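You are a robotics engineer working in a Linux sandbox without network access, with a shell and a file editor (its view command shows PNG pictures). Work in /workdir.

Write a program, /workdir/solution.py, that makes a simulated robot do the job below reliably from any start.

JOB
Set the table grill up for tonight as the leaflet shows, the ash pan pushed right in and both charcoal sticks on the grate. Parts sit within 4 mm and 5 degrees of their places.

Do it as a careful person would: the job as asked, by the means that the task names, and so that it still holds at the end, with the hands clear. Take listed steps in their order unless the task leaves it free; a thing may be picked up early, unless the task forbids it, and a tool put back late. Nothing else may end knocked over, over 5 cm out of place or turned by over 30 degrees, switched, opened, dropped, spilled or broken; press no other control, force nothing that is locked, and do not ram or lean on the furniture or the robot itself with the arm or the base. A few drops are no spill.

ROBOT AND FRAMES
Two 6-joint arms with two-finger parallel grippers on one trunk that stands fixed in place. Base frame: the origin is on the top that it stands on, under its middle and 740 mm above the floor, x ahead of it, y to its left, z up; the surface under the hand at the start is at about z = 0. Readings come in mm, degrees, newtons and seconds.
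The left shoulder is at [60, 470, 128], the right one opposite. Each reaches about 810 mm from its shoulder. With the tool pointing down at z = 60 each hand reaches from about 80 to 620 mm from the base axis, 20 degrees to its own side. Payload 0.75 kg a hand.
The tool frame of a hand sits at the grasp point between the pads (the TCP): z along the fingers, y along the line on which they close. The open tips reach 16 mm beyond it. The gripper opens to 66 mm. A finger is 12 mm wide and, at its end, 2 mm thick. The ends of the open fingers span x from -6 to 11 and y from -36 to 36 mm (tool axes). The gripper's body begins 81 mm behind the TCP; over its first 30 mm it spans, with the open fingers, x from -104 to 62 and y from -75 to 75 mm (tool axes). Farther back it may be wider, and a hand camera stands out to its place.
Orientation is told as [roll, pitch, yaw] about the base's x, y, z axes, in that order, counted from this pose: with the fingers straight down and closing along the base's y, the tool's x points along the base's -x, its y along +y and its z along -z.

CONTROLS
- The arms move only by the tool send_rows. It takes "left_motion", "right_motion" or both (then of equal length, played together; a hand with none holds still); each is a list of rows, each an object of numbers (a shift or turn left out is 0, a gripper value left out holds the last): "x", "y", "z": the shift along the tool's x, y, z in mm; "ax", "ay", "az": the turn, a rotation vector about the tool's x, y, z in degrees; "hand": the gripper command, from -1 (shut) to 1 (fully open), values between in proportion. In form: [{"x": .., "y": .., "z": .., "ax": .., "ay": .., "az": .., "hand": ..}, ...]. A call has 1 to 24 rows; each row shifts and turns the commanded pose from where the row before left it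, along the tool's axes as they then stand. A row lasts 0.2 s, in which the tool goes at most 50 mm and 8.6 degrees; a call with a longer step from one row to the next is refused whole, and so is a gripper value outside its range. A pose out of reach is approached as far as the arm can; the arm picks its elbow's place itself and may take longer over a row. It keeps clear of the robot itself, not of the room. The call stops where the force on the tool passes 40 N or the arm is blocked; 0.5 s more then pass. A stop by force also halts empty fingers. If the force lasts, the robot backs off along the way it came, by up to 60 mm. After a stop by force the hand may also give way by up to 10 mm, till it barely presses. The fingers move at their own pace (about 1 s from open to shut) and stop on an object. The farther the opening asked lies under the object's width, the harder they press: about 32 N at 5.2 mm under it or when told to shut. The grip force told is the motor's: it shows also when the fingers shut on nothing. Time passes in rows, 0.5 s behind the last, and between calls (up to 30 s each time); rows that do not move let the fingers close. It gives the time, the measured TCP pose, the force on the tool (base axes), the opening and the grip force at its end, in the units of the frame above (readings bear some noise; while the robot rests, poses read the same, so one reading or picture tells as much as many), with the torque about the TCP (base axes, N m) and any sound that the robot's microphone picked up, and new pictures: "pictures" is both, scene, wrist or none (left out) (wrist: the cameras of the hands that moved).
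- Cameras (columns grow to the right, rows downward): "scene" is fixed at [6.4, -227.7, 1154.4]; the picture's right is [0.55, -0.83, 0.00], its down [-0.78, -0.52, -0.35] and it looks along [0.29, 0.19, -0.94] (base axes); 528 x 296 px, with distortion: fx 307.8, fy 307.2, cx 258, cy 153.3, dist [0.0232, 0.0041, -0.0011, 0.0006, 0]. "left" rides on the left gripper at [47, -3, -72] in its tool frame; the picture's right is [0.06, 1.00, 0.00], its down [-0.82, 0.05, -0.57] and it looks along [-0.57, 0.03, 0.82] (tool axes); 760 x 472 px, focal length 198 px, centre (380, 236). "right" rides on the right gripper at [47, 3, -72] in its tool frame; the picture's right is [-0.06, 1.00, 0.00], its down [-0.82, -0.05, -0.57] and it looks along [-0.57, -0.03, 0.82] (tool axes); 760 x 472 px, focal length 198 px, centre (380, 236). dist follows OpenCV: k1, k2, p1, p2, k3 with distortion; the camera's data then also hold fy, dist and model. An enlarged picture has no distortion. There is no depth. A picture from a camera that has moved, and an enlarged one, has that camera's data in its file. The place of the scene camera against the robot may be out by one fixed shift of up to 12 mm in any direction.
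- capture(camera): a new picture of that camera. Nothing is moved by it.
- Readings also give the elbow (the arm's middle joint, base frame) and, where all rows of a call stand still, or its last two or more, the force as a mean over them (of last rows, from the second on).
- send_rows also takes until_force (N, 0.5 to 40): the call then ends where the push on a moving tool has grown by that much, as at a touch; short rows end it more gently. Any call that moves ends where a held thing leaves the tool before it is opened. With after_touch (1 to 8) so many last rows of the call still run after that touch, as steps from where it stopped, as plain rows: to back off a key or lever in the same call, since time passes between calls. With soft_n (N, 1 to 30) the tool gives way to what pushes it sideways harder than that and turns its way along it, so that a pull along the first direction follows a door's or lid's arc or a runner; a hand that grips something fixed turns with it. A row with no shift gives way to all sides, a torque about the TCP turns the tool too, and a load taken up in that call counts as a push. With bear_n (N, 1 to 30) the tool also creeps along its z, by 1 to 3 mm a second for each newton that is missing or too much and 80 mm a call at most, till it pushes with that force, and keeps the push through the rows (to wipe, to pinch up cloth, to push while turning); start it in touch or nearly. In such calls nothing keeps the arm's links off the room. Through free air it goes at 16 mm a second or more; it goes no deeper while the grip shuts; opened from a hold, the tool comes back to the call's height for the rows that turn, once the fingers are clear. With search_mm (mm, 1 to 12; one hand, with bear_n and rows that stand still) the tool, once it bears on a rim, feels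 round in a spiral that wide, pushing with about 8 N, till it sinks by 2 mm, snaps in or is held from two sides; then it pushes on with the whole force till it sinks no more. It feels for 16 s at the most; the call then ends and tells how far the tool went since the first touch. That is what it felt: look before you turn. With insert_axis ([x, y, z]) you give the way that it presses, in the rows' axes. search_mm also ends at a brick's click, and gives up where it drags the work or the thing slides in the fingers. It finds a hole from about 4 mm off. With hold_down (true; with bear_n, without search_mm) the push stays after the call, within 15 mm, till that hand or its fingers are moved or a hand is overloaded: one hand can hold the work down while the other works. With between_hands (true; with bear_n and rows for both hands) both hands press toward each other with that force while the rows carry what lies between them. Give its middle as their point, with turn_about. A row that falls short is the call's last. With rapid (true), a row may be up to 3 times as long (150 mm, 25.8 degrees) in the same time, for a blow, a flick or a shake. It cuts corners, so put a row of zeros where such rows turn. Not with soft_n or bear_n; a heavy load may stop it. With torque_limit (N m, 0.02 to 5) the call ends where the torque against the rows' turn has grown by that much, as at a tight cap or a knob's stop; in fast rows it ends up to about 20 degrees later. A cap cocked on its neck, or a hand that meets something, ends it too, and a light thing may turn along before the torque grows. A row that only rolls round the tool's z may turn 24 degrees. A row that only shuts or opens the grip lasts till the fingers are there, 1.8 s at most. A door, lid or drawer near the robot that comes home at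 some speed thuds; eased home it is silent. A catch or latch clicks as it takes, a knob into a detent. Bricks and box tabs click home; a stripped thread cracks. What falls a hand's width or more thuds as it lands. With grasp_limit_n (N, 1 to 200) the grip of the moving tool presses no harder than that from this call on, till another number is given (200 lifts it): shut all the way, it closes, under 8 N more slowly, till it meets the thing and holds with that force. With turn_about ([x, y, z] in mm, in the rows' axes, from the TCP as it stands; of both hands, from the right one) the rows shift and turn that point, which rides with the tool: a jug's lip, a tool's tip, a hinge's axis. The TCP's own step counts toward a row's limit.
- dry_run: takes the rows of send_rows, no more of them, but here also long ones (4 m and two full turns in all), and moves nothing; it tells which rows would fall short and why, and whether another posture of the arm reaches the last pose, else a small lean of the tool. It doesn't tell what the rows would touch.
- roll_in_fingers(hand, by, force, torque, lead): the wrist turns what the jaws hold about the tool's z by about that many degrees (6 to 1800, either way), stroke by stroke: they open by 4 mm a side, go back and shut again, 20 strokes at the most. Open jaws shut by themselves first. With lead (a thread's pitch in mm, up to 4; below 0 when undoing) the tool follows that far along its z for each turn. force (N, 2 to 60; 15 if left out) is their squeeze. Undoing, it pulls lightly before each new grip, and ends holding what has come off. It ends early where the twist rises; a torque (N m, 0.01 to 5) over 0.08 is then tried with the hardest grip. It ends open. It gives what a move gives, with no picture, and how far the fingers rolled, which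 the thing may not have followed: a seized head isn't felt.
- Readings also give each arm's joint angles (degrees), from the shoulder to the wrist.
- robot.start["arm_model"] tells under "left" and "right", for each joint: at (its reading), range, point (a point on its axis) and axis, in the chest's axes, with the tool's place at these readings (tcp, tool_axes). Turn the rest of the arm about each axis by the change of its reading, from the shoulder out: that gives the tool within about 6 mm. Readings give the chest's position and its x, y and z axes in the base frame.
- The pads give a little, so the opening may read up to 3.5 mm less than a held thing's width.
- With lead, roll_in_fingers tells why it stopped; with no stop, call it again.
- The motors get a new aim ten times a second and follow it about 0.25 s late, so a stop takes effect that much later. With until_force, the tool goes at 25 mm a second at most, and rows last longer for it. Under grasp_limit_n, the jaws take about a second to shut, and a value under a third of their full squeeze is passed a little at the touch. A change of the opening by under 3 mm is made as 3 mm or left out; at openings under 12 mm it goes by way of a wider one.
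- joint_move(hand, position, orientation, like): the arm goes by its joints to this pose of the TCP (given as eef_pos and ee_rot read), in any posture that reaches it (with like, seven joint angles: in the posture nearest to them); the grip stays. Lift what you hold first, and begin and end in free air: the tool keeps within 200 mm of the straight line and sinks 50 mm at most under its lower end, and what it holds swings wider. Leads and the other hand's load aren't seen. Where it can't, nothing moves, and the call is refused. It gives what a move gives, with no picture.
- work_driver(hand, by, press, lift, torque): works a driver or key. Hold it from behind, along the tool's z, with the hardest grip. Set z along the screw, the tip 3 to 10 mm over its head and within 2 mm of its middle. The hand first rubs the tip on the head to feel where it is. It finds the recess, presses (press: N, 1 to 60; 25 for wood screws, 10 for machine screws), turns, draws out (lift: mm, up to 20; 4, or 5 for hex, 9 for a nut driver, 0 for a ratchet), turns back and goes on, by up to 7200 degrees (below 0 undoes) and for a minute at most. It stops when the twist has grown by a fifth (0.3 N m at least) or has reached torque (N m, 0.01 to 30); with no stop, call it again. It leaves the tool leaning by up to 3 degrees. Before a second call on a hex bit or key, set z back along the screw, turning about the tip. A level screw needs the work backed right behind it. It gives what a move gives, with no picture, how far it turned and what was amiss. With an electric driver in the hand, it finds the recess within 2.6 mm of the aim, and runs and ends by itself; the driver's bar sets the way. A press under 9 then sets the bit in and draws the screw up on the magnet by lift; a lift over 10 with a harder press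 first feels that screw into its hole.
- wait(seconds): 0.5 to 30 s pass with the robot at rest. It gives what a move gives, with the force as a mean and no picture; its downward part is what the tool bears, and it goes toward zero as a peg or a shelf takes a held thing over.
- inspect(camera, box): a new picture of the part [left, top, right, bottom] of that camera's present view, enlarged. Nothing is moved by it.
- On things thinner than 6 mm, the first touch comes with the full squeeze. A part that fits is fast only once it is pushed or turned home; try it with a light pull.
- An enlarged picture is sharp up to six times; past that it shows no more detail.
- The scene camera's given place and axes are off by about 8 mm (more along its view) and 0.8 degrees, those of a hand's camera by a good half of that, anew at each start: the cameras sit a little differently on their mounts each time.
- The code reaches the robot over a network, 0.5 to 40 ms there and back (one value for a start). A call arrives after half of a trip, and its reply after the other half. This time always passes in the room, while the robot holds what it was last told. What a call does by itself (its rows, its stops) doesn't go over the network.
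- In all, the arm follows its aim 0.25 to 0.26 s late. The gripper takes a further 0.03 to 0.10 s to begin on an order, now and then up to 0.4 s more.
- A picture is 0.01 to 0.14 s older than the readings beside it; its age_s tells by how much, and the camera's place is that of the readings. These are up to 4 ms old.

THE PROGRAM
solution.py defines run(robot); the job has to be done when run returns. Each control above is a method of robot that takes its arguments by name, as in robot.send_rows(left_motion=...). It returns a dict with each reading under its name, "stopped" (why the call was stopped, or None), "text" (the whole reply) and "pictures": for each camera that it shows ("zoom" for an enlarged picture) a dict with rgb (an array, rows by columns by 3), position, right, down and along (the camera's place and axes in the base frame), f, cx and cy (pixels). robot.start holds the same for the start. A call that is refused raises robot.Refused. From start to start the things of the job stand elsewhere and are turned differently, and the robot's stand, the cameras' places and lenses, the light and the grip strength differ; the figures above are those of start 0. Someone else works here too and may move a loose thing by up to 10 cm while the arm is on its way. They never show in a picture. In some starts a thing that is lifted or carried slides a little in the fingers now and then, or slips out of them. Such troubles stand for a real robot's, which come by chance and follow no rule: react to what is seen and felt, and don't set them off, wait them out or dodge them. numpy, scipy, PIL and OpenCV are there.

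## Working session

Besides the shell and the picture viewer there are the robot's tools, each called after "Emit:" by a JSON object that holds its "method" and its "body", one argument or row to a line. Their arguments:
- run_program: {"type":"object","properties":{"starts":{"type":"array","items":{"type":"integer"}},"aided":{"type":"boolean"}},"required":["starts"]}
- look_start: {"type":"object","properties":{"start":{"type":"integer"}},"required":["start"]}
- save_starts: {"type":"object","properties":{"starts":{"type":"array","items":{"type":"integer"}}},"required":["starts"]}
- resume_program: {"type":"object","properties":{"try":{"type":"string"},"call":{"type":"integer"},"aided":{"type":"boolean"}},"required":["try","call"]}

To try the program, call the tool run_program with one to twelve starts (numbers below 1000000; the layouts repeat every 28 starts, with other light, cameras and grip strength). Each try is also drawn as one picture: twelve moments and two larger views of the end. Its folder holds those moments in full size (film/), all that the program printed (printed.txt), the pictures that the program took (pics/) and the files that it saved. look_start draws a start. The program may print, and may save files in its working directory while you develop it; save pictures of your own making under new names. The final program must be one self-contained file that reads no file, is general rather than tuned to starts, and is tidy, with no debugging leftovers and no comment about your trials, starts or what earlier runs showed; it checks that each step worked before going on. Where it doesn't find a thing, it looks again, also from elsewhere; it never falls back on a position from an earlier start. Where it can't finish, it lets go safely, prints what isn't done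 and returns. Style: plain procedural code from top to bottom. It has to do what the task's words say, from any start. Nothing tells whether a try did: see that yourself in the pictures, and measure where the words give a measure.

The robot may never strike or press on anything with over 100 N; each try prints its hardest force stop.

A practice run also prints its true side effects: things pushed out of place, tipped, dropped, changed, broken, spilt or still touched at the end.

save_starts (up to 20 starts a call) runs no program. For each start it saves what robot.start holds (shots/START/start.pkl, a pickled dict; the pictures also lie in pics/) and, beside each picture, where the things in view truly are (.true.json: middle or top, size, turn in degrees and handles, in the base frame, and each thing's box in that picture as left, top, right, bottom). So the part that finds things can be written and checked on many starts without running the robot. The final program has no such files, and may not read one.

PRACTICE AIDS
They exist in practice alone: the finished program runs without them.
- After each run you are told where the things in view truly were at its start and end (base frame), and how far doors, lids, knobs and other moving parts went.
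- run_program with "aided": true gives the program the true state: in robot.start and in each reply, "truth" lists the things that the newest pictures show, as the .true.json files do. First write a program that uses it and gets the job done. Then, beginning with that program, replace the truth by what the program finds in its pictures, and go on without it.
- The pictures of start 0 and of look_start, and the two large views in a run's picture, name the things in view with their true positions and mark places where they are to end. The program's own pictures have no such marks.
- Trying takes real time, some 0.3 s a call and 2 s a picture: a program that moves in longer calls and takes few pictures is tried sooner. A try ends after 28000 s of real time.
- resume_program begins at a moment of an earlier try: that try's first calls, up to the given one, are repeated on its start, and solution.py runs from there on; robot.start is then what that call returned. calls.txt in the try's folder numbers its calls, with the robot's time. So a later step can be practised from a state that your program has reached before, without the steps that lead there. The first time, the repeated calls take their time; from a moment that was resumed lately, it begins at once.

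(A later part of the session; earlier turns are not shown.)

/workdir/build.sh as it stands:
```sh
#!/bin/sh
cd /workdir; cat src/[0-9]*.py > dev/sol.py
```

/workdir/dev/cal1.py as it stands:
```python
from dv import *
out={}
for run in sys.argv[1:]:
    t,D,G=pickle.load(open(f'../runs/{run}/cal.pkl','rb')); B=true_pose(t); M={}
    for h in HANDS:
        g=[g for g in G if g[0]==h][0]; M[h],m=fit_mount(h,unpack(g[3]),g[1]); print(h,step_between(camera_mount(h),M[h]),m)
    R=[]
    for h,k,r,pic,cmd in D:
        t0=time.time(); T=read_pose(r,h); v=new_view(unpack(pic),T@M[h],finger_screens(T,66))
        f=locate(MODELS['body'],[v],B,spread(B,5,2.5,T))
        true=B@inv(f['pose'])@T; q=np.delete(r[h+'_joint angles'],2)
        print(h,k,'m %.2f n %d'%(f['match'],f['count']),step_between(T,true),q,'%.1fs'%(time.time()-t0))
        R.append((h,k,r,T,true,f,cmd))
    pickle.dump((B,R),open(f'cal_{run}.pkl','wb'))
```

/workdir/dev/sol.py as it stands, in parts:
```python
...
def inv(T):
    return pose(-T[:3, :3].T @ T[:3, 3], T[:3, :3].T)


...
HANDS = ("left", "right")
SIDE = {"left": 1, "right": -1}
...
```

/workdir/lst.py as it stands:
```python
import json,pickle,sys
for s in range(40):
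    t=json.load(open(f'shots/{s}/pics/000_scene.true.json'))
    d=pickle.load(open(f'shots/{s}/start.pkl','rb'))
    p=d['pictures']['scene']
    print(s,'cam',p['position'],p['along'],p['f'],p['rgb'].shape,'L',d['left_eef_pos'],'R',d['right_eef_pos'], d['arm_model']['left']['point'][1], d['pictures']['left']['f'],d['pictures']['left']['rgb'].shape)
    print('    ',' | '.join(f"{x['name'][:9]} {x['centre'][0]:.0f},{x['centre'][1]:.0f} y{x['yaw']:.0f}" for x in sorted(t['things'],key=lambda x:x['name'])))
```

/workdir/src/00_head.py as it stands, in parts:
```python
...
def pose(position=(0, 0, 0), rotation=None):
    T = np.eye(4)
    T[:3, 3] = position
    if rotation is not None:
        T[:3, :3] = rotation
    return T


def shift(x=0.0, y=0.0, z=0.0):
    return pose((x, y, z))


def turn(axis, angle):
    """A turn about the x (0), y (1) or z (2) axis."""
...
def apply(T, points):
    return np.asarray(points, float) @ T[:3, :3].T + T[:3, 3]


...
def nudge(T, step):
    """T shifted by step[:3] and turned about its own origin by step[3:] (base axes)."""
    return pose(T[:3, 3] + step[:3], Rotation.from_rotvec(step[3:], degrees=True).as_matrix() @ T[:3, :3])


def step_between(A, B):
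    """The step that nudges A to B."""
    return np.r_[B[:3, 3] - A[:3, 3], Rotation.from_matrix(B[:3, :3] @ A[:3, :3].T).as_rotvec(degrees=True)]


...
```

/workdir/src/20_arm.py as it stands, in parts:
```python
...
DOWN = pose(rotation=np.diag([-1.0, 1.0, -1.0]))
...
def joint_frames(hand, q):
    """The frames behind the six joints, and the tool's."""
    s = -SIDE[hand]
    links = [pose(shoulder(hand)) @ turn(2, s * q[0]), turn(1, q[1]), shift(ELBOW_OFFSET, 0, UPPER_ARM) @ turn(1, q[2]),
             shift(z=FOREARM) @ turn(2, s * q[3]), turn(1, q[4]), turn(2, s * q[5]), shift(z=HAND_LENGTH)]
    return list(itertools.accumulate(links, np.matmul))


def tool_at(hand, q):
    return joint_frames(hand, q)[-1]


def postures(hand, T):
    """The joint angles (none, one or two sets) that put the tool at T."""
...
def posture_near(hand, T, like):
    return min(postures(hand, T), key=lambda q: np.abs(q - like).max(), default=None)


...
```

```bash
cd /workdir && ./build.sh && cd dev && time python3 cal1.py 008_start11 008_start48 2>&1 | tail -130
```

```text
left [ 6.39  0.42 -5.66 -0.    0.    0.01] 0.9943694954777478
right [ 1.82 -1.14 -3.13 -0.2  -0.07  0.36] 0.9038180035985689
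right 0 m 0.90 n 451 [ 3.89 -7.83 -1.31 -2.7   1.08 -0.03] [ 80.1  21.9  72.  -44.7  75.   81.6] 0.2s
right 1 m 0.90 n 494 [ 5.38 -7.67 -1.11 -2.59  1.   -0.09] [ 81.3  22.   72.  -44.7  76.5  83.6] 0.2s
right 0 m 0.88 n 726 [-0.02 -5.76  1.09 -0.56  1.24  2.29] [ 53.1  24.5  51.    3.5  89.  -36.5] 0.2s
right 0 m 0.95 n 769 [ 2.08 -5.26 -1.48 -1.89  0.86  1.07] [ 67.   -8.9  97.2 -19.5  58.8  23.5] 0.2s
right 0 m 0.92 n 629 [ 0.57 -6.29 -0.72 -1.16  0.68  1.44] [ 52.3   4.6  89.9  -1.   52.3 -10.6] 0.2s
right 0 m 0.90 n 596 [-1.16 -6.12  2.24 -0.23  0.52  2.98] [ 36.1  33.   27.5  20.6 105.  125.8] 0.2s
right 1 m 0.83 n 622 [-2.73 -1.11  5.94 -2.    0.37  3.01] [ 36.1  36.1  19.8  20.5 110.5 128.1] 0.2s
right 0 m 0.92 n 550 [-0.74 -5.01  5.06  0.17  0.74  2.91] [ 42.7  26.7  40.6  14.1 100.2 134.6] 0.2s
right 0 m 0.92 n 497 [ 2.78 -7.13  0.55 -2.08  1.49  0.31] [ 81.9  34.1  50.1 -38.2  85.4  55.3] 0.2s
right 0 m 0.90 n 743 [ 0.1  -5.33  1.74 -0.23  0.9   2.41] [ 50.2  18.5  58.4  10.5  88.1 -41. ] 0.2s
right 0 m 0.89 n 362 [ 0.37 -5.85  2.57  0.02  2.01  2.54] [  50.    35.8   35.7    7.6  106.6 -114.8] 0.2s
right 1 m 0.91 n 383 [-2.01 -6.62 -0.47 -0.46  1.81  2.93] [  46.9   45.7   15.9   11.5  115.5 -115.7] 0.2s
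right 0 m 0.88 n 567 [ 0.47 -4.54  1.38 -0.4   0.98  2.45] [ 49.   17.7  73.   11.8  67.2 -60.5] 0.2s
right 0 m 0.90 n 721 [-0.26 -5.16  1.67  0.13  0.9   2.6 ] [ 47.8  25.1  52.3  14.1  89.2 -35.2] 0.2s
right 0 m 0.88 n 567 [ 0.29 -4.49  0.65 -0.58  0.93  1.97] [ 49.9  12.7  81.8  10.4  57.1 -55.7] 0.2s
right 0 m 0.91 n 587 [ 2.42 -6.01 -0.57 -2.79  2.01  0.57] [ 84.1  32.6  41.4 -42.4 103.   83.5] 0.2s
right 1 m 0.92 n 577 [ 4.11 -5.45 -0.7  -2.69  1.99  0.21] [ 87.   29.4  48.6 -45.  102.7  84.6] 0.2s
right 0 m 0.89 n 544 [ 0.02 -3.8   4.69  1.58  0.12  2.38] [ 32.3  19.9  76.5  43.   78.8 -79.2] 0.2s
right 0 m 0.89 n 677 [-0.65 -4.33  0.41 -1.42  1.54  1.95] [  57.6    6.7   67.1   -5.    84.6 -134.1] 0.2s
right 0 m 0.93 n 592 [-0.81 -4.63  0.77 -0.62  0.84  2.23] [50.1 13.1 64.1  6.5 81.  29.2] 0.2s
right 0 m 0.91 n 748 [ 0.53 -1.16  2.24 -2.37  1.96  2.16] [ 64.   19.4  44.5 -14.  100.4  37.2] 0.2s
right 1 m 0.92 n 593 [ 1.55 -6.51 -0.26 -1.71  1.55  1.96] [ 65.3  22.4  36.9 -14.3 103.6  35.9] 0.2s
right 0 m 0.93 n 585 [ 2.44 -6.62 -0.36 -2.02  1.15  0.94] [ 75.6   7.6  75.4 -27.5  77.   49.8] 0.2s
right 0 m 0.88 n 446 [ 2.18 -7.15 -0.23 -2.73  1.84 -0.01] [ 78.1  22.2  74.2 -44.5  86.4 104.9] 0.2s
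right 0 m 0.92 n 537 [ 4.27 -7.51 -0.65 -2.5   0.77  0.01] [ 81.7   5.4  87.7 -40.9  70.   70.7] 0.2s
right 0 m 0.93 n 488 [-0.14 -5.85  0.81 -0.87  0.84  2.31] [50.6 17.6 52.6  3.4 92.4 89.9] 0.2s
right 1 m 0.92 n 573 [ 0.91 -6.5   0.8  -0.69  1.1   2.49] [53.1 20.2 44.9  2.3 99.  97. ] 0.2s
right 0 m 0.93 n 412 [ 0.9  -4.9   1.39 -0.62  1.49  2.21] [  50.8   12.7   75.     8.2   71.3 -141.9] 0.2s
left 0 m 0.84 n 528 [ 4.97  4.85  7.75 -2.32  1.28  1.05] [ 40.7   5.1  99.2  46.4  48.3 -66.4] 0.2s
left 1 m 0.83 n 527 [ 4.96  4.54  5.35 -2.19  1.58  1.04] [ 40.7   3.5 100.8  45.1  43.7 -62.3] 0.2s
left 0 m 0.89 n 495 [-1.41  5.21 -2.83 -0.68  2.79 -0.2 ] [ 74.5  18.5  74.9 -37.7  69.7  85.5] 0.2s
left 0 m 0.86 n 675 [ 0.56  3.23  3.07 -1.97  1.54  0.33] [ 47.7  -7.  101.6   3.2  48.1  17.9] 0.2s
left 0 m 0.85 n 581 [ 1.96  3.75  6.3  -2.58  1.16  0.33] [ 34.5  24.6  63.9  23.9  67.1 -37. ] 0.2s
left 0 m 0.80 n 771 [-0.59  1.49  2.88 -1.51  2.12 -0.65] [  55.    12.7   62.8   -1.4   83.2 -153.2] 0.2s
left 1 m 0.79 n 822 [-0.95  0.54  3.51 -1.62  1.75 -0.95] [  52.6    9.6   64.5    0.8   82.3 -154.9] 0.2s
left 0 m 0.81 n 839 [-0.61  2.6   7.69 -2.36  1.38 -0.71] [ 46.   15.   56.1  20.2  89.6 167.2] 0.2s
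left 0 m 0.83 n 617 [ 2.64  2.96  8.11 -2.61  1.6  -0.81] [ 40.5  44.8  25.5  31.6 104.3 -88.4] 0.2s
left 0 m 0.89 n 616 [-0.61 -0.52  2.88  0.14  3.09 -1.35] [ 72.8  25.8  44.1 -20.2 103.5 -74.6] 0.2s
left 0 m 0.86 n 769 [-0.6   2.76  0.5  -0.75  2.13 -1.97] [ 70.8  34.6  20.8 -19.3 110.8 -49. ] 0.2s
left 1 m 0.86 n 769 [-0.34  2.67  1.4  -0.85  2.11 -1.96] [ 71.3  36.1  16.9 -19.5 113.3 -52.1] 0.2s
left 0 m 0.88 n 660 [-0.3   1.29  2.6  -1.25  2.22 -1.51] [ 64.2  28.   37.8 -10.8  93.6  68.2] 0.2s
left 0 m 0.81 n 718 [-0.57  4.42  1.89 -1.28  2.76  0.06] [ 66.2  17.3  73.1 -17.4  64.1  21.6] 0.2s
left 0 m 0.81 n 509 [ 4.96  4.39  8.18 -2.22  1.26  0.7 ] [ 38.5  16.9  82.9  41.2  57.5 -76.2] 0.2s
left 0 m 0.89 n 792 [ 0.06  4.46  2.29 -1.74  2.28 -0.04] [61.1 -1.7 94.2 -3.9 49.5 14. ] 0.2s
left 1 m 0.89 n 791 [-0.17  4.3   1.63 -1.57  2.34 -0.04] [63.8 -4.2 95.6 -8.2 48.8 19.3] 0.2s
left 0 m 0.81 n 605 [ 0.78 -3.05 10.83  0.68  1.83 -0.17] [  56.2    7.6   76.9    7.    64.8 -152.1] 0.2s
left 0 m 0.86 n 732 [ 0.24  2.32  4.13 -2.43  1.52 -0.65] [ 40.7  11.4  66.6   8.5  72.  -28.8] 0.2s
left 0 m 0.88 n 760 [-0.43  5.39 -1.32 -1.3   2.7   0.04] [ 67.8   5.4  91.6 -27.5  52.2  39.4] 0.2s
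left 0 m 0.87 n 447 [ 1.61  2.14 -2.45 -0.72  2.78 -1.53] [ 77.   53.1  14.8 -43.5 107.5  50.3] 0.2s
left 1 m 0.86 n 480 [ 2.69  3.46 -4.74 -0.48  2.99 -0.99] [ 78.4  45.4  30.4 -43.5 103.9  59.6] 0.2s
left 0 m 0.88 n 686 [-0.08  3.02  3.09 -1.97  1.89 -0.18] [52.5  9.9 78.1 -3.1 63.1  7.3] 0.2s
left 0 m 0.86 n 682 [-1.47  3.9   0.91 -1.65  2.38 -0.33] [ 62.   10.6  78.9 -13.6  60.9  38.7] 0.2s
left 0 m 0.88 n 684 [ 0.58  2.2   5.67 -2.24  1.33 -0.59] [ 46.4  19.6  56.   12.3  85.5 152.1] 0.2s
left 0 m 0.91 n 708 [-1.53  3.93  0.83 -1.38  2.67 -0.84] [ 70.8  14.   62.6 -14.6  78.2  37.1] 0.2s
left 1 m 0.91 n 598 [-0.9   3.84  0.04 -1.1   2.78 -1.1 ] [ 74.4  15.6  56.3 -18.6  83.3  35.2] 0.2s
left 0 m 0.90 n 574 [-1.06  2.92 -0.85 -0.74  2.69 -1.49] [ 74.5  31.6  42.9 -30.8  89.5  87.7] 0.2s
Traceback (most recent call last):
  File "/workdir/dev/cal1.py", line 4, in <module>
    t,D,G=pickle.load(open(f'../runs/{run}/cal.pkl','rb')); B=true_pose(t); M={}
                      ~~~~^^^^^^^^^^^^^^^^^^^^^^^^^^^^^^^
FileNotFoundError: [Errno 2] No such file or directory: '../runs/008_start48/cal.pkl'
real	0m11.464s
user	0m11.199s
sys	0m0.508s
```

View /workdir/start0/pics/000_scene.png

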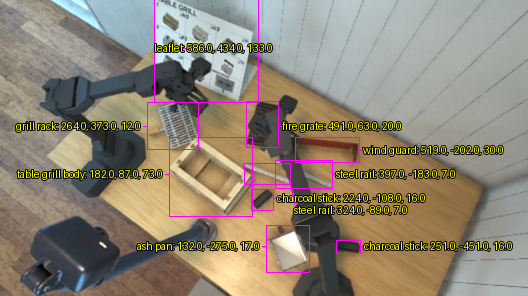

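```bash
cd /workdir/dev && cat > cal2.py <<'E'
from dv import *
from scipy.optimize import least_squares
def torques(h,q):
    F=joint_frames(h,q)
    # rough masses: upper arm, forearm, wrist, hand
    pts=[(0.79,apply(F[1],[20,0,206])),(0.74,apply(F[2],[0,0,150])),(0.2,apply(F[3],[0,0,0])),(0.7,apply(F[5],[0,0,70]))]
    ax=[2,1,1,2,1,2]; first=[0,0,1,2,3,3]
    out=[]
    for j in range(6):
        a=F[j][:3,ax[j]]; o=F[j][:3,3]
        out.append(sum(m*np.cross((p-o)/1000,[0,0,-9.81])@a for m,p in pts[first[j]:]))
    s=-SIDE[h]
    return np.array(out)*[s,1,1,s,1,s]
for run in ('008_start5','008_start11'):
    B,R=pickle.load(open(f'cal_{run}.pkl','rb'))
    for h in HANDS:
        rows=[r for r in R if r[0]==h]
        Q=[np.delete(r[2][h+'_joint angles'],2) for r in rows]
        print(run,h,'fk vs read',np.abs([step_between(tool_at(h,q),r[3]) for q,r in zip(Q,rows)]).mean(0))
        TQ=[torques(h,q) for q in Q]
        for name,use in (('off',[0]),('off+body',[0,2]),('off+sag+body',[0,1,2]),('off+body+mount',[0,2,3]),('all',[0,1,2,3])):
            def res(x,full=False):
                x=x.reshape(4,6)*np.array([k in use for k in range(4)])[:,None]
                out=[]
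                Bt=nudge(B,x[2]*[1,1,0,0,0,1])
                for q,r,tq in zip(Q,rows,TQ):
                    T=r[3]@inv(tool_at(h,q))@tool_at(h,q+x[0]+x[1]*tq)@nudge(np.eye(4),x[3])
                    # body as seen
                    seen=T@inv(r[4])@B
                    out.append(step_between(Bt,seen))
                out=np.array(out)
                if full: return out
                return np.r_[(out*[1,1,1,3,3,3]).ravel(),x.ravel()*0.05]
            s=least_squares(res,np.zeros(24),loss='soft_l1',f_scale=0.7)
            o=res(s.x,True)
            print('  ',name,'med',np.median(np.abs(o),0),'max',np.abs(o).max(0)); 
            for k in use: print('        ',s.x.reshape(4,6)[k])
E
python3 cal2.py
```

```text
008_start5 left fk vs read [0.28 0.15 0.22 0.05 0.05 0.05]
   off med [0.28 0.49 0.33 0.28 0.08 0.04] max [1.06 1.31 1.21 0.82 0.35 0.16]
         [-0.02 -0.01  0.25 -0.6   0.17 -1.68]
   off+body med [0.3  0.47 0.29 0.21 0.08 0.04] max [1.26 1.21 0.97 0.68 0.39 0.13]
         [-0.31 -0.25  0.58 -0.58  0.2  -1.85]
         [ 1.53  2.96 -0.    0.    0.    0.11]
   off+sag+body med [0.25 0.31 0.38 0.16 0.1  0.03] max [1.45 1.34 0.68 0.6  0.47 0.11]
         [-0.16 -0.61  2.4  -0.59  0.16 -1.91]
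         [ 0.    0.   -0.36  0.22 -0.44 -0.  ]
         [-0.42  3.87 -0.    0.    0.   -0.08]
   off+body+mount med [0.28 0.36 0.24 0.11 0.08 0.04] max [0.96 1.26 0.99 0.43 0.29 0.15]
         [-0.06 -0.1   0.52 -0.59  0.23 -1.01]
         [-0.76  2.4   0.    0.   -0.   -0.3 ]
         [ 0.06 -0.15 -1.26  0.07 -0.13  1.01]
   all med [0.29 0.31 0.34 0.06 0.09 0.04] max [0.71 0.97 0.82 0.46 0.31 0.1 ]
         [ 0.05  0.13  1.82 -0.64  0.18 -1.02]
         [-0.   -0.02 -0.32 -0.36 -0.68 -0.  ]
         [-1.42  2.3  -0.   -0.   -0.   -0.41]
         [ 0.06 -0.13 -2.37  0.06 -0.12  1.02]
008_start5 right fk vs read [0.15 0.18 0.27 0.06 0.04 0.06]
   off med [0.79 1.56 0.59 0.33 0.26 0.09] max [3.27 5.71 2.52 2.16 0.71 0.31]
         [-2.01 -0.2   0.15  3.62  2.05 -4.97]
   off+body med [0.88 1.37 0.54 0.3  0.17 0.06] max [2.51 5.65 2.19 2.16 0.61 0.23]
         [-2.02 -0.28  0.28  3.68  1.92 -4.24]
         [-0.63  0.36 -0.    0.    0.   -0.77]
   off+sag+body med [0.77 1.06 0.52 0.24 0.09 0.06] max [2.91 5.87 2.29 2.17 0.59 0.26]
         [-2.07 -0.31 -0.56  3.69  2.03 -4.28]
         [-0.    0.02  0.18  0.72  0.72 -0.  ]
         [-0.36 -0.09  0.    0.    0.   -0.77]
   off+body+mount med [0.23 0.29 0.28 0.09 0.17 0.05] max [1.48 3.65 1.73 1.79 0.51 0.21]
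         [-1.69 -0.16  0.1   3.71  2.02 -2.12]
         [-3.14  1.29  0.   -0.    0.   -0.43]
         [ 0.41 -0.07 -0.17  0.03  0.39 -2.13]
   all med [0.29 0.21 0.26 0.1  0.17 0.05] max [1.46 3.73 1.56 1.85 0.5  0.18]
         [-1.63  0.21 -0.66  3.7   2.08 -2.11]
         [ 0.   -0.02  0.13 -0.27 -0.27  0.  ]
         [-2.92  2.39 -0.   -0.    0.   -0.41]
         [ 0.35 -0.08 -0.53  0.05  0.39 -2.11]
008_start11 left fk vs read [0.27 0.19 0.28 0.05 0.05 0.05]
   off med [1.14 1.05 0.71 0.19 0.27 0.18] max [3.78 7.46 4.17 2.55 0.75 0.59]
         [-1.02 -0.89  0.87  3.06 -0.41 -1.08]
   off+body med [0.74 0.76 0.42 0.14 0.17 0.08] max [3.14 6.6  4.22 2.7  0.65 0.43]
         [-1.6  -0.48  0.36  2.97 -0.43 -0.44]
         [6.4  0.59 0.   0.   0.   1.3 ]
   off+sag+body med [0.64 0.61 0.39 0.13 0.14 0.09] max [2.58 6.45 3.89 2.61 0.51 0.4 ]
         [-1.26 -0.99  1.55  2.95 -0.34 -0.43]
         [ 0.    0.01 -0.17  1.16 -0.35 -0.  ]
         [1.7  1.19 0.   0.   0.   0.96]
   off+body+mount med [0.55 0.49 0.37 0.11 0.1  0.08] max [1.85 5.18 3.97 2.35 0.39 0.38]
         [-1.37 -0.39  0.45  3.04 -0.42 -0.37]
         [ 2.63  0.37  0.    0.   -0.    0.74]
         [ 0.23 -0.09 -2.25  0.22  0.01  0.37]
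   all med [0.43 0.41 0.43 0.11 0.09 0.08] max [2.22 5.55 3.84 2.39 0.32 0.38]
         [-1.26 -0.53  0.63  3.04 -0.3  -0.36]
         [ 0.   -0.    0.    0.26 -0.84 -0.  ]
         [ 1.22  0.39  0.    0.   -0.    0.65]
         [ 0.32 -0.06 -2.18  0.2   0.    0.36]
008_start11 right fk vs read [0.2  0.19 0.25 0.05 0.05 0.05]
   off med [0.87 0.57 0.24 0.13 0.12 0.07] max [3.53 5.   3.61 1.88 0.65 0.3 ]
         [-0.78  0.11 -0.59  1.24  1.91 -2.78]
   off+body med [0.74 0.54 0.2  0.15 0.12 0.09] max [3.74 5.32 3.5  1.85 0.57 0.27]
         [-1.09  0.01 -0.46  1.25  1.92 -2.65]
         [ 1.88 -2.42  0.    0.    0.   -0.45]
   off+sag+body med [0.77 0.59 0.24 0.14 0.12 0.07] max [3.6  5.28 3.57 1.83 0.59 0.29]
         [-1.19  0.    0.1   1.25  1.88 -2.65]
         [ 0.   -0.01 -0.13 -0.   -0.06 -0.  ]
         [ 2.6  -3.1   0.    0.    0.   -0.55]
   off+body+mount med [0.49 0.51 0.28 0.07 0.14 0.06] max [2.92 3.92 3.71 1.68 0.51 0.26]
         [-0.87  0.14 -0.46  1.31  1.89 -1.35]
         [-0.2  -0.99 -0.    0.   -0.   -0.15]
         [-0.18 -0.13 -1.24 -0.07 -0.18 -1.35]
   all med [0.51 0.5  0.33 0.09 0.13 0.06] max [2.84 3.77 3.74 1.6  0.49 0.26]
         [-0.85  0.09  0.38  1.3   1.86 -1.36]
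         [-0.   -0.01 -0.19  0.14  0.05  0.  ]
         [-0.69 -1.28 -0.   -0.   -0.   -0.1 ]
         [-0.08 -0.09 -1.11 -0.08 -0.19 -1.37]
```

```bash
cd /workdir/dev && cat > cal3.py <<'E'
from dv import *
exec(open('cal2.py').read().split("for run in")[0].split("least_squares\n")[1])
for run in ('008_start5','008_start11'):
    B,R=pickle.load(open(f'cal_{run}.pkl','rb'))
    for h in HANDS:
        rows=[r for r in R if r[0]==h]; X=[];prev=None
        for r in rows:
            q=np.delete(r[2][h+'_joint angles'],2)
            if r[1]==0 and prev is not None:
                c=posture_near(h,pose(*r[6]),q)
                X.append((c-q,np.sign(c-prev),torques(h,q),c-prev))
            prev=q
        X=np.array(X)
        print(run,h)
        for j in range(6):
            A=np.c_[X[:,1,j],X[:,2,j],np.ones(len(X))]
            x=np.linalg.lstsq(A,X[:,0,j],rcond=1e-3)[0]
            print('  j',j,x,'res',np.std(X[:,0,j]-A@x).round(2),'tq',X[:,2,j].min().round(2),X[:,2,j].max().round(2),' lag*sign',(X[:12,0,j]*X[:12,1,j]))
E
python3 cal3.py; cd ..; python3 lst.py | head -70; tail -30 runs/008_start48/printed.txt
```

```text
008_start5 left
  j 0 [0.16 0.   0.  ] res 0.1 tq -0.0 -0.0  lag*sign [0.06 0.17 0.17 0.15 0.2  0.17 0.11 0.02 0.23 0.19 0.15 0.05]
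  j 1 [ 0.79 -0.14 -0.04] res 0.2 tq 3.54 8.46  lag*sign [-0.43  1.79 -0.51  1.95  2.06  1.89 -0.33 -0.46  1.7  -0.47  1.87 -0.08]
  j 2 [ 0.44  0.44 -2.09] res 0.32 tq 3.25 4.01  lag*sign [ 0.64 -0.2   0.52 -0.17  0.19 -0.08  0.68  0.69 -0.27  0.06 -0.    1.46]
  j 3 [ 0.17 -1.04 -0.01] res 0.12 tq -0.28 0.14  lag*sign [-0.02  0.24  0.54  0.14  0.24  0.23 -0.15  0.33  0.22  0.39  0.26  0.54]
  j 4 [ 0.24 -0.63 -0.03] res 0.3 tq -0.18 0.28  lag*sign [ 0.    0.21 -0.08  0.01  0.51  0.25  0.09  0.05  0.2   0.38  0.27  0.6 ]
  j 5 [0.23 0.   0.11] res 0.14 tq -0.0 0.0  lag*sign [ 0.18 -0.03  0.06  0.36  0.39  0.08  0.03  0.26  0.27 -0.03  0.18  0.58]
008_start5 right
  j 0 [ 0.13  0.   -0.  ] res 0.13 tq 0.0 0.0  lag*sign [ 0.25  0.05  0.18 -0.02  0.16  0.21  0.22  0.19  0.13 -0.33  0.13  0.16]
  j 1 [ 0.52  0.01 -0.83] res 0.29 tq 4.32 8.55  lag*sign [ 1.37  1.4  -0.45 -0.03 -0.7   1.25  1.56 -0.18  0.24 -0.21  1.55 -0.35]
  j 2 [ 0.31  0.63 -2.86] res 0.44 tq 3.11 3.97  lag*sign [ 0.99  0.13  0.63  1.24 -0.   -0.53  0.01  1.13  2.48 -0.57 -0.07  0.79]
  j 3 [ 0.11 -1.58  0.04] res 0.12 tq -0.31 0.1  lag*sign [ 0.35 -0.05  0.38  0.18  0.21  0.26  0.1  -0.1   0.09  0.38 -0.07  0.44]
  j 4 [ 0.17 -1.79  0.2 ] res 0.29 tq -0.04 0.25  lag*sign [ 0.23  0.62  0.06  0.44 -0.38 -0.22  0.48  0.52  1.19 -0.07  0.3   0.06]
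  j 5 [ 0.19 -0.   -0.04] res 0.13 tq -0.0 0.0  lag*sign [ 0.38 -0.15  0.21  0.21  0.35  0.31  0.42  0.18  0.11  0.05  0.12 -0.04]
008_start11 left
  j 0 [0.1 0.  0. ] res 0.09 tq -0.0 -0.0  lag*sign [ 0.04  0.1   0.01  0.18  0.06  0.16  0.05  0.07  0.06 -0.02  0.06  0.21]
  j 1 [ 0.72 -0.13 -0.14] res 0.24 tq 4.34 9.26  lag*sign [-0.42  1.28 -0.29  1.74 -0.43 -0.23  2.02 -0.08  1.69  1.99  1.18  1.51]
  j 2 [ 0.37 -0.11  0.02] res 0.38 tq 3.18 4.03  lag*sign [ 0.77 -0.01  0.89  0.49  0.66  0.85  0.05  1.14 -0.59  0.04  0.1  -0.04]
  j 3 [ 0.3  -0.89  0.04] res 0.16 tq -0.26 0.29  lag*sign [0.4  0.42 0.61 0.26 0.39 0.61 0.41 0.07 0.08 0.13 0.76 0.56]
  j 4 [ 0.29 -0.06 -0.15] res 0.24 tq 0.06 0.3  lag*sign [ 0.08  0.47  0.01  0.04 -0.04  0.16  0.34  0.36 -0.08  0.51  0.43  0.48]
  j 5 [0.27 0.   0.02] res 0.17 tq -0.0 0.0  lag*sign [0.35 0.49 0.19 0.18 0.5  0.09 0.46 0.36 0.07 0.24 0.43 0.49]
008_start11 right
  j 0 [ 0.11  0.   -0.01] res 0.09 tq 0.0 0.0  lag*sign [-0.03  0.11  0.06  0.14  0.09 -0.14  0.17  0.05  0.23  0.19  0.1   0.03]
  j 1 [ 0.78 -0.12 -0.18] res 0.14 tq 4.1 8.32  lag*sign [-0.44  1.29 -0.17 -0.21  1.61 -0.54  1.82 -0.46  1.81 -0.24  1.8  -0.19]
  j 2 [ 0.51  0.58 -2.65] res 0.23 tq 3.36 4.0  lag*sign [ 0.71 -0.01  1.05  1.3  -0.34 -0.29  0.17  0.68 -0.15  1.12  0.26  1.19]
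  j 3 [ 0.22 -1.45  0.02] res 0.17 tq -0.32 0.33  lag*sign [0.02 0.33 0.52 0.44 0.08 0.7  0.52 0.03 0.06 0.65 0.24 0.55]
  j 4 [ 0.34 -0.01 -0.06] res 0.23 tq -0.03 0.26  lag*sign [ 0.01  0.45  0.46  0.63 -0.12  0.24 -0.13 -0.01  0.28  0.43  0.62  0.34]
  j 5 [0.2  0.   0.06] res 0.2 tq -0.0 0.0  lag*sign [ 0.18  0.34  0.46  0.58  0.23  0.04  0.51  0.02  0.33  0.27 -0.23  0.27]
0 cam [   6.4 -227.7 1154.4] [ 0.2888  0.1924 -0.9379] 307.8 (296, 528, 3) L [282.5, 213.5, 301.8] R [346.1, -68.8, 259.4] [60.0, 470.0, 0.0] 198.2 (472, 760, 3)
     ash pan 132,-275 y145 | charcoal  224,-108 y-104 | charcoal  251,-451 y-154 | fire grat 491,63 y-159 | grill rac 264,373 y-124 | leaflet 586,434 y-82 | steel rai 324,-89 y103 | steel rai 397,-183 y-82 | table gri 182,87 y-92 | wind guar 519,-202 y-63
1 cam [  11.3  177.8 1234.9] [ 0.3113 -0.0533 -0.9488] 368.3 (296, 528, 3) L [308.9, 172.2, 289.6] R [370.0, -660.1, 247.7] [60.0, 470.0, 0.0] 198.2 (472, 760, 3)
     ash pan 290,-291 y-87 | charcoal  224,-182 y-82 | charcoal  342,-460 y118 | fire grat 505,283 y-89 | grill rac 305,361 y151 | steel rai 521,30 y149 | steel rai 419,-244 y-102 | table gri 241,20 y122 | wind guar 623,-246 y-119
2 cam [-148.7 -122.5 1456.7] [ 0.3695  0.0114 -0.9292] 403.7 (296, 528, 3) L [331.2, 120.2, 260.7] R [310.6, -167.2, 282.1] [60.0, 470.0, 0.0] 198.2 (472, 760, 3)
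     ash pan 300,-395 y-98 | charcoal  194,-217 y-89 | charcoal  239,-608 y66 | fire grat 471,225 y-85 | grill rac 205,206 y-58 | leaflet 655,257 y-92 | steel rai 332,-77 y-99 | steel rai 650,-376 y-130 | table gri 556,-102 y30 | wind guar 500,-408 y-88
3 cam [-209.7  -61.6 1464.1] [ 0.3717  0.0688 -0.9258] 403.7 (296, 528, 3) L [304.9, 286.0, 315.5] R [345.8, -72.3, 259.1] [60.0, 470.0, 0.0] 198.2 (472, 760, 3)
     ash pan 171,-251 y-100 | charcoal  279,-132 y99 | charcoal  271,-432 y22 | fire grat 462,334 y-93 | grill rac 277,346 y-5 | leaflet 629,430 y-90 | steel rai 258,26 y-55 | steel rai 415,-267 y-86 | table gri 499,115 y177 | wind guar 552,-189 y-78
4 cam [  62.3 -206.4 1136.7] [ 0.3224  0.0938 -0.9419] 401.7 (296, 528, 3) L [285.7, 37.2, 259.6] R [346.8, -233.1, 261.2] [60.0, 470.0, 0.0] 198.2 (472, 760, 3)
     ash pan 279,-402 y-92 | charcoal  315,-250 y-123 | charcoal  318,-574 y-3 | fire grat 475,243 y80 | grill rac 232,101 y-49 | steel rai 394,-324 y-94 | steel rai 452,-419 y85 | table gri 578,-90 y152 | wind guar 563,-388 y-75
5 cam [-95.1 672.1 813.4] [ 0.4478 -0.5631 -0.6946] 390.1 (296, 528, 3) L [346.2, 65.1, 259.1] R [337.2, -246.9, 261.5] [60.0, 470.0, 0.0] 198.2 (472, 760, 3)
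     ash pan 239,-341 y-87 | charcoal  181,-207 y-68 | charcoal  260,-477 y48 | fire grat 454,255 y-86 | grill rac 210,252 y-70 | leaflet 629,330 y-90 | steel rai 357,-375 y-92 | steel rai 396,-368 y-93 | table gri 297,-35 y-28 | wind guar 493,-325 y-102
6 cam [141.2 604.1 929.2] [ 0.1855 -0.5559 -0.8103] 384.0 (296, 528, 3) L [307.0, 174.8, 260.6] R [267.7, -107.9, 298.2] [60.0, 470.0, 0.0] 198.2 (472, 760, 3)
     ash pan 117,-298 y-103 | charcoal  275,-195 y-111 | charcoal  439,-429 y111 | fire grat 465,270 y-92 | grill rac 242,278 y-173 | leaflet 667,283 y-90 | steel rai 369,-244 y102 | steel rai 480,-159 y-64 | table gri 213,34 y155 | wind guar 617,-254 y-96
7 cam [  12.7 -280.4 1135.3] [ 0.3292  0.1902 -0.9249] 331.6 (296, 528, 3) L [272.2, 96.4, 293.1] R [297.1, -190.3, 260.7] [60.0, 470.0, 0.0] 198.2 (472, 760, 3)
     ash pan 227,-344 y-99 | charcoal  138,-191 y-88 | charcoal  228,-548 y0 | fire grat 458,288 y92 | grill rac 212,283 y-79 | steel rai 356,-334 y-92 | steel rai 428,-341 y-91 | table gri 391,-74 y-11 | wind guar 533,-355 y-112
8 cam [-282.1  119.2 1489.1] [ 0.3414 -0.0211 -0.9397] 403.7 (296, 528, 3) L [313.1, 162.9, 260.6] R [337.4, -102.9, 259.6] [60.0, 470.0, 0.0] 198.2 (472, 760, 3)
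     ash pan -34,-232 y19 | charcoal  153,-139 y-116 | charcoal  223,-444 y102 | fire grat 412,292 y-90 | grill rac 240,276 y179 | leaflet 575,396 y-90 | steel rai 259,-159 y-88 | steel rai 367,-280 y-96 | table gri 409,6 y117 | wind guar 466,-292 y-80
9 cam [-782.3 1047.1 1099.2] [ 0.6405 -0.5321 -0.5537] 403.7 (296, 528, 3) L [333.7, 114.6, 259.8] R [337.3, -246.2, 261.5] [60.0, 470.0, 0.0] 198.2 (472, 760, 3)
     ash pan 236,-346 y-97 | charcoal  194,-226 y-102 | charcoal  342,-579 y-35 | fire grat 482,264 y-73 | grill rac 134,201 y156 | leaflet 674,347 y-89 | steel rai 407,-361 y-88 | steel rai 469,-373 y-91 | table gri 514,-64 y25 | wind guar 586,-335 y-75
10 cam [   5.9  190.5 1124.4] [ 0.239  -0.0106 -0.971 ] 403.7 (296, 528, 3) L [330.3, 256.2, 260.0] R [348.1, -60.5, 258.6] [60.0, 470.0, 0.0] 198.2 (472, 760, 3)
     ash pan 190,-228 y-89 | charcoal  163,-32 y-78 | charcoal  62,-121 y15 | fire grat 352,437 y168 | grill rac 114,206 y-83 | leaflet 579,480 y-90 | steel rai 304,-214 y-83 | steel rai 416,-175 y-92 | table gri 344,89 y-86 | wind guar 532,-113 y-75
11 cam [  -5.6 -204.2 1204.9] [ 0.2696  0.0633 -0.9609] 329.9 (296, 528, 3) L [338.6, 100.1, 259.7] R [309.8, -168.8, 260.5] [60.0, 470.0, 0.0] 198.2 (472, 760, 3)
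     ash pan 247,-336 y-99 | charcoal  437,-267 y5 | charcoal  404,-374 y-13 | fire grat 495,236 y-87 | grill rac 229,258 y9 | leaflet 679,280 y-90 | steel rai 162,-141 y127 | steel rai 281,-549 y-162 | table gri 389,-17 y179 | wind guar 576,-327 y-105
12 cam [-177.  -295.5 1502.4] [ 0.3826  0.1389 -0.9134] 403.7 (296, 528, 3) L [325.5, 136.8, 259.6] R [265.6, -112.1, 284.6] [60.0, 470.0, 0.0] 198.2 (472, 760, 3)
     ash pan 275,-425 y-103 | charcoal  262,-291 y-132 | charcoal  375,-563 y173 | fire grat 501,206 y-89 | grill rac 199,208 y-77 | leaflet 673,317 y-91 | steel rai 556,-117 y62 | steel rai 415,-281 y-96 | table gri 243,-79 y127 | wind guar 543,-422 y-73
13 cam [-127.8  -94.1 1494.7] [ 0.3183  0.0741 -0.9451] 403.7 (296, 528, 3) L [344.5, 236.5, 260.5] R [274.1, -90.6, 301.6] [60.0, 470.0, 0.0] 198.2 (472, 760, 3)
     ash pan 249,-312 y-95 | charcoal  339,-140 y89 | charcoal  329,-441 y148 | fire grat 463,335 y-102 | grill rac 194,298 y165 | leaflet 669,416 y-88 | steel rai 426,-268 y-83 | steel rai 222,-36 y-79 | table gri 408,32 y-1 | wind guar 610,-250 y-66
14 cam [-188.  -560.   797.7] [ 0.5306  0.5596 -0.6366] 402.5 (296, 528, 3) L [302.3, 289.5, 336.7] R [300.7, -470.4, 325.1] [60.0, 470.0, 0.0] 198.2 (472, 760, 3)
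     ash pan 213,-144 y-92 | charcoal  236,15 y-77 | charcoal  170,-320 y33 | fire grat 355,471 y-103 | grill rac 142,210 y-5 | steel rai 336,-152 y-96 | steel rai 612,99 y-146 | table gri 385,172 y-91 | wind guar 421,-122 y-91
15 cam [-126.5  768.7 1223.2] [ 0.4254 -0.4976 -0.7559] 403.7 (296, 528, 3) L [316.0, 157.4, 260.7] R [281.0, -65.4, 280.2] [60.0, 470.0, 0.0] 198.2 (472, 760, 3)
     ash pan 261,-325 y76 | charcoal  276,-157 y-16 | charcoal  398,-464 y-107 | fire grat 490,305 y-82 | grill rac 278,341 y-22 | leaflet 675,375 y-90 | steel rai 396,-193 y-81 | steel rai 679,-293 y-84 | table gri 267,97 y-5 | wind guar 504,-231 y-107
16 cam [  76.    11.6 1171.2] [ 0.2896  0.0017 -0.9571] 365.7 (296, 528, 3) L [313.9, 162.1, 284.1] R [265.9, -112.4, 285.0] [60.0, 470.0, 0.0] 198.2 (472, 760, 3)
     ash pan 242,-286 y-70 | charcoal  259,-58 y-40 | charcoal  396,-518 y53 | fire grat 476,336 y-86 | grill rac 159,211 y98 | leaflet 669,354 y-89 | steel rai 681,-209 y99 | steel rai 388,-210 y-94 | table gri 470,16 y173 | wind guar 534,-310 y-93
17 cam [ -81.9 -291.7 1068.5] [ 0.424   0.3835 -0.8204] 337.8 (296, 528, 3) L [263.1, 325.8, 363.6] R [300.4, -470.5, 324.6] [60.0, 470.0, 0.0] 198.2 (472, 760, 3)
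     ash pan 222,-98 y-77 | charcoal  253,16 y-87 | charcoal  432,-264 y-117 | fire grat 457,484 y-69 | grill rac 172,180 y-81 | steel rai 374,196 y-98 | steel rai 466,-52 y-86 | table gri 603,203 y-154 | wind guar 590,-95 y-88
18 cam [  24.   -84.1 1210.7] [ 0.3112  0.1227 -0.9424] 335.0 (296, 528, 3) L [315.7, 397.5, 306.2] R [300.8, -470.4, 324.9] [60.0, 470.0, 0.0] 198.2 (472, 760, 3)
     ash pan 288,-119 y-92 | charcoal  155,155 y-95 | charcoal  104,-219 y171 | fire grat 482,482 y-78 | grill rac 272,537 y-116 | steel rai 403,-125 y-88 | steel rai 491,-196 y91 | table gri 429,213 y146 | wind guar 586,-83 y-74
19 cam [ -96.5  107.9 1489.4] [ 0.3233 -0.0787 -0.943 ] 403.7 (296, 528, 3) L [344.4, 75.9, 259.6] R [308.5, -171.3, 261.0] [60.0, 470.0, 0.0] 198.2 (472, 760, 3)
     ash pan 285,-424 y-88 | charcoal  279,-244 y144 | charcoal  527,-589 y-26 | fire grat 468,195 y-81 | grill rac 206,250 y-139 | leaflet 664,254 y-94 | steel rai 641,-284 y93 | steel rai 421,-371 y76 | table gri 389,-56 y-21 | wind guar 550,-349 y-89
20 cam [-390.3 1060.4 1359.1] [ 0.4345 -0.5714 -0.6962] 403.7 (296, 528, 3) L [331.3, 120.5, 259.2] R [256.5, -132.2, 302.0] [60.0, 470.0, 0.0] 198.2 (472, 760, 3)
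     ash pan 222,-344 y-87 | charcoal  97,-119 y-78 | charcoal  263,-513 y145 | fire grat 438,233 y-97 | grill rac 225,243 y53 | leaflet 629,330 y-90 | steel rai 447,-319 y92 | steel rai 383,-369 y-78 | table gri 320,-54 y-6 | wind guar 580,-235 y-100
21 cam [ -15.5 -133.4 1174.8] [ 0.2849  0.0409 -0.9577] 402.0 (296, 528, 3) L [338.0, 99.6, 259.6] R [312.3, -165.3, 260.6] [60.0, 470.0, 0.0] 198.2 (472, 760, 3)
     ash pan 260,-405 y-72 | charcoal  212,-205 y-90 | charcoal  377,-583 y-81 | fire grat 442,177 y-86 | grill rac 204,165 y47 | leaflet 627,287 y-90 | steel rai 223,-48 y-158 | steel rai 406,-397 y-86 | table gri 490,-132 y-168 | wind guar 539,-402 y-76
22 cam [-200.9 -589.8  718.4] [ 0.5411  0.5842 -0.6049] 342.4 (296, 528, 3) L [314.0, 276.4, 295.7] R [287.1, -29.9, 259.1] [60.0, 470.0, 0.0] 198.2 (472, 760, 3)
     ash pan 156,-202 y-104 | charcoal  110,31 y-125 | charcoal  343,-373 y148 | fire grat 397,370 y90 | grill rac 169,275 y-57 | leaflet 566,467 y-88 | steel rai 284,-175 y96 | steel rai 421,-172 y-87 | table gri 475,102 y83 | wind guar 515,-190 y-101
23 cam [  76.8 -133.2 1175.6] [ 0.224   0.054  -0.9731] 349.7 (296, 528, 3) L [308.3, 172.1, 260.7] R [329.0, -126.5, 260.2] [60.0, 470.0, 0.0] 198.2 (472, 760, 3)
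     ash pan 240,-403 y-100 | charcoal  246,-281 y-68 | charcoal  200,-550 y14 | fire grat 481,227 y-87 | grill rac 222,281 y171 | leaflet 669,272 y-88 | steel rai 607,-118 y-37 | steel rai 413,-273 y-88 | table gri 220,-21 y23 | wind guar 626,-372 y-106
24 cam [  52.5 -158.7 1206. ] [ 0.2221  0.0037 -0.975 ] 318.3 (296, 528, 3) L [286.0, 39.0, 259.4] R [346.5, -232.8, 260.9] [60.0, 470.0, 0.0] 198.2 (472, 760, 3)
     ash pan 274,-391 y-96 | charcoal  295,-221 y-95 | charcoal  469,-519 y-132 | fire grat 510,151 y-92 | grill rac 206,277 y-142 | steel rai 243,-608 y-169 | steel rai 648,-301 y120 | table gri 222,-29 y98 | wind guar 469,-304 y-76
25 cam [ -95.2  104.8 1237. ] [ 0.3071 -0.0207 -0.9514] 354.4 (296, 528, 3) L [246.8, 338.2, 365.9] R [300.9, -469.9, 325.2] [60.0, 470.0, 0.0] 198.2 (472, 760, 3)
     ash pan 194,-93 y-94 | charcoal  203,32 y-107 | charcoal  305,-283 y42 | fire grat 242,485 y96 | grill rac 92,216 y-33 | steel rai 414,-35 y-93 | steel rai 324,-95 y97 | table gri 438,214 y-170 | wind guar 508,-64 y-100
26 cam [-729.2 1408.2 1427.3] [ 0.513  -0.6183 -0.5954] 403.7 (296, 528, 3) L [343.1, 81.1, 259.7] R [327.2, -130.6, 260.4] [60.0, 470.0, 0.0] 198.2 (472, 760, 3)
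     ash pan 274,-395 y-93 | charcoal  379,-270 y91 | charcoal  335,-501 y80 | fire grat 467,227 y-104 | grill rac 258,261 y-2 | leaflet 667,279 y-88 | steel rai 471,-385 y-88 | steel rai 611,-131 y112 | table gri 374,-89 y-28 | wind guar 545,-385 y-93
27 cam [ -52.  -100.  1487.1] [ 0.3328  0.0171 -0.9428] 403.7 (296, 528, 3) L [334.1, 113.3, 260.0] R [310.6, -167.1, 260.6] [60.0, 470.0, 0.0] 198.2 (472, 760, 3)
     ash pan 290,-394 y-88 | charcoal  232,-191 y-69 | charcoal  202,-574 y82 | fire grat 501,235 y-88 | grill rac 296,266 y-140 | leaflet 679,280 y-90 | steel rai 426,-447 y-102 | steel rai 641,-245 y107 | table gri 395,-59 y-4 | wind guar 526,-409 y-94
28 cam [-373.1  803.1 1139.8] [ 0.52   -0.4713 -0.7124] 403.7 (296, 528, 3) L [297.2, 191.2, 260.9] R [348.6, -59.0, 261.8] [60.0, 470.0, 0.0] 198.2 (472, 760, 3)
     ash pan 132,-275 y145 | charcoal  224,-108 y-104 | charcoal  251,-451 y-154 | fire grat 491,63 y-159 | grill rac 264,373 y-124 | leaflet 586,434 y-82 | steel rai 324,-89 y103 | steel rai 397,-183 y-82 | table gri 182,87 y-92 | wind guar 519,-202 y-63
29 cam [-103.1  801.2 1299.8] [ 0.3466 -0.4663 -0.8139] 403.7 (296, 528, 3) L [295.7, 194.4, 293.7] R [369.9, -660.0, 247.6] [60.0, 470.0, 0.0] 198.2 (472, 760, 3)
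     ash pan 289,-291 y-87 | charcoal  224,-182 y-82 | charcoal  342,-461 y118 | fire grat 505,283 y-89 | grill rac 305,361 y151 | steel rai 521,30 y149 | steel rai 419,-244 y-102 | table gri 241,20 y122 | wind guar 623,-246 y-119
30 cam [  87.8   72.4 1154. ] [ 0.269  -0.1005 -0.9579] 292.6 (296, 528, 3) L [342.7, 82.9, 259.8] R [296.6, -191.9, 305.9] [60.0, 470.0, 0.0] 198.2 (472, 760, 3)
     ash pan 300,-395 y-98 | charcoal  194,-217 y-89 | charcoal  239,-608 y66 | fire grat 471,225 y-85 | grill rac 205,206 y-58 | leaflet 655,257 y-92 | steel rai 332,-77 y-99 | steel rai 650,-376 y-130 | table gri 556,-102 y30 | wind guar 500,-408 y-88
31 cam [-143.2  800.6 1254.4] [ 0.399  -0.483  -0.7794] 403.7 (296, 528, 3) L [362.8, 311.3, 260.9] R [287.6, -28.4, 258.9] [60.0, 470.0, 0.0] 198.2 (472, 760, 3)
     ash pan 171,-251 y-100 | charcoal  279,-132 y99 | charcoal  271,-432 y22 | fire grat 462,334 y-93 | grill rac 277,346 y-5 | leaflet 629,430 y-90 | steel rai 258,26 y-55 | steel rai 415,-267 y-86 | table gri 499,115 y177 | wind guar 552,-189 y-78
32 cam [ 26.7 477.7 931.6] [ 0.3818 -0.435  -0.8155] 311.5 (296, 528, 3) L [347.2, 63.3, 259.1] R [307.0, -175.0, 286.9] [60.0, 470.0, 0.0] 198.2 (472, 760, 3)
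     ash pan 279,-402 y-92 | charcoal  315,-250 y-123 | charcoal  318,-574 y-3 | fire grat 475,243 y80 | grill rac 232,101 y-49 | leaflet 674,281 y-89 | steel rai 394,-324 y-94 | steel rai 452,-419 y85 | table gri 578,-90 y152 | wind guar 563,-388 y-75
33 cam [  12.9   10.5 1165.4] [ 0.2673  0.0086 -0.9636] 403.7 (296, 528, 3) L [281.9, 58.7, 295.5] R [297.9, -189.9, 261.0] [60.0, 470.0, 0.0] 198.2 (472, 760, 3)
     ash pan 240,-341 y-87 | charcoal  181,-207 y-68 | charcoal  260,-477 y48 | fire grat 454,255 y-86 | grill rac 210,252 y-70 | steel rai 357,-375 y-92 | steel rai 396,-368 y-93 | table gri 297,-35 y-28 | wind guar 493,-325 y-102
34 cam [ -77.1 -444.   981. ] [ 0.3866  0.375  -0.8425] 293.6 (296, 528, 3) L [303.0, 182.1, 260.4] R [271.8, -97.2, 283.8] [60.0, 470.0, 0.0] 198.2 (472, 760, 3)
     ash pan 117,-298 y-103 | charcoal  275,-195 y-111 | charcoal  439,-429 y111 | fire grat 465,270 y-92 | grill rac 242,278 y-173 | leaflet 667,283 y-90 | steel rai 369,-244 y102 | steel rai 480,-159 y-64 | table gri 213,34 y155 | wind guar 617,-254 y-96
Traceback (most recent call last):
  File "solution.py", line 87, in run
    if k: r=robot.send_rows(**{h+'_motion':[dict(x=rng.normal()*10,y=rng.normal()*10,z=-15,az=rng.normal()*3,ax=rng.normal()*2,ay=rng.normal()*2)]})
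            ~~~~~~~~~~~~~~~^^^^^^^^^^^^^^^^^^^^^^^^^^^^^^^^^^^^^^^^^^^^^^^^^^^^^^^^^^^^^^^^^^^^^^^^^^^^^^^^^^^^^^^^^^^^^^^^^^^^^^^^^^^^^^^^^^^^^^^^^
Refused: row 1 steps farther than a row can; nothing movedException ignored on flushing sys.stdout:
BrokenPipeError: [Errno 32] Broken pipe
```

```bash
cd /workdir && cat > dev/exp1.py <<'E'
import pickle
np.set_printoptions(precision=2,suppress=True,linewidth=170)
def rq(r,h): return np.delete(r[h+'_joint angles'],2)
def jm(robot,h,q):
    T=tool_at(h,q)
    return robot.joint_move(hand=h,position=T[:3,3].tolist(),orientation=Rotation.from_matrix((T@DOWN)[:3,:3]).as_euler('xyz',degrees=True).tolist(),like=np.insert(q,2,0).tolist())
def row(A,B):
    D=inv(A)@B
    return dict(zip(('x','y','z','ax','ay','az'),np.r_[D[:3,3],Rotation.from_matrix(D[:3,:3]).as_rotvec(degrees=True)].tolist()))
def run(robot):
    L=[]
    jm(robot,'left',postures('left',shift(200,560,330)@DOWN)[0])
    h='right'
    for P in (shift(330,-50,230)@turn(2,30)@DOWN, shift(300,-400,200)@turn(2,-40)@turn(1,-20)@DOWN):
        q=postures(h,P)[0]; r=jm(robot,h,q); c=q.copy()
        print('start',q,rq(r,h)-q)
        for d in [0.25]*8+[-0.25]*14+[0.25]*12+[-1.5,1.5,-3,3,0,0]:
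            n=c+d*np.array([.5,1,1,1,1,1])
            r=robot.send_rows(**{h+'_motion':[row(tool_at(h,c),tool_at(h,n))]}); c=n
            print('%5.2f'%d,c-q,rq(r,h)-q,np.array(r[h+'_ft_force']),r['time'])
    # contact
    P=shift(330,-620,60)@DOWN; q=postures(h,P)[0]; r=jm(robot,h,q)
    r=robot.send_rows(right_motion=[dict(hand=-1)]); print(r['text'])
    r=robot.send_rows(right_motion=[dict(z=5)]*16,until_force=8); print(r['text'])
    for k in range(4):
        r=robot.send_rows(right_motion=[dict(z=2)]*2); print(r['right_eef_pos'],r['right_ft_force'],r['stopped'])
    for k in range(10):
        r=robot.send_rows(right_motion=[dict(z=-2)]*2); print(r['right_eef_pos'],r['right_ft_force'],r['stopped'])
    print(robot.dry_run(right_motion=[dict(z=-2)]))
    r=robot.send_rows(right_motion=[dict(z=8)]*12); print(r['text'])
    for k in range(6):
        r=robot.send_rows(right_motion=[dict(z=-4)]*2); print(r['right_eef_pos'],r['right_ft_force'],r['stopped'])
E
cat src/00_head.py src/20_arm.py dev/exp1.py > solution.py
```

```text
(no output)
```

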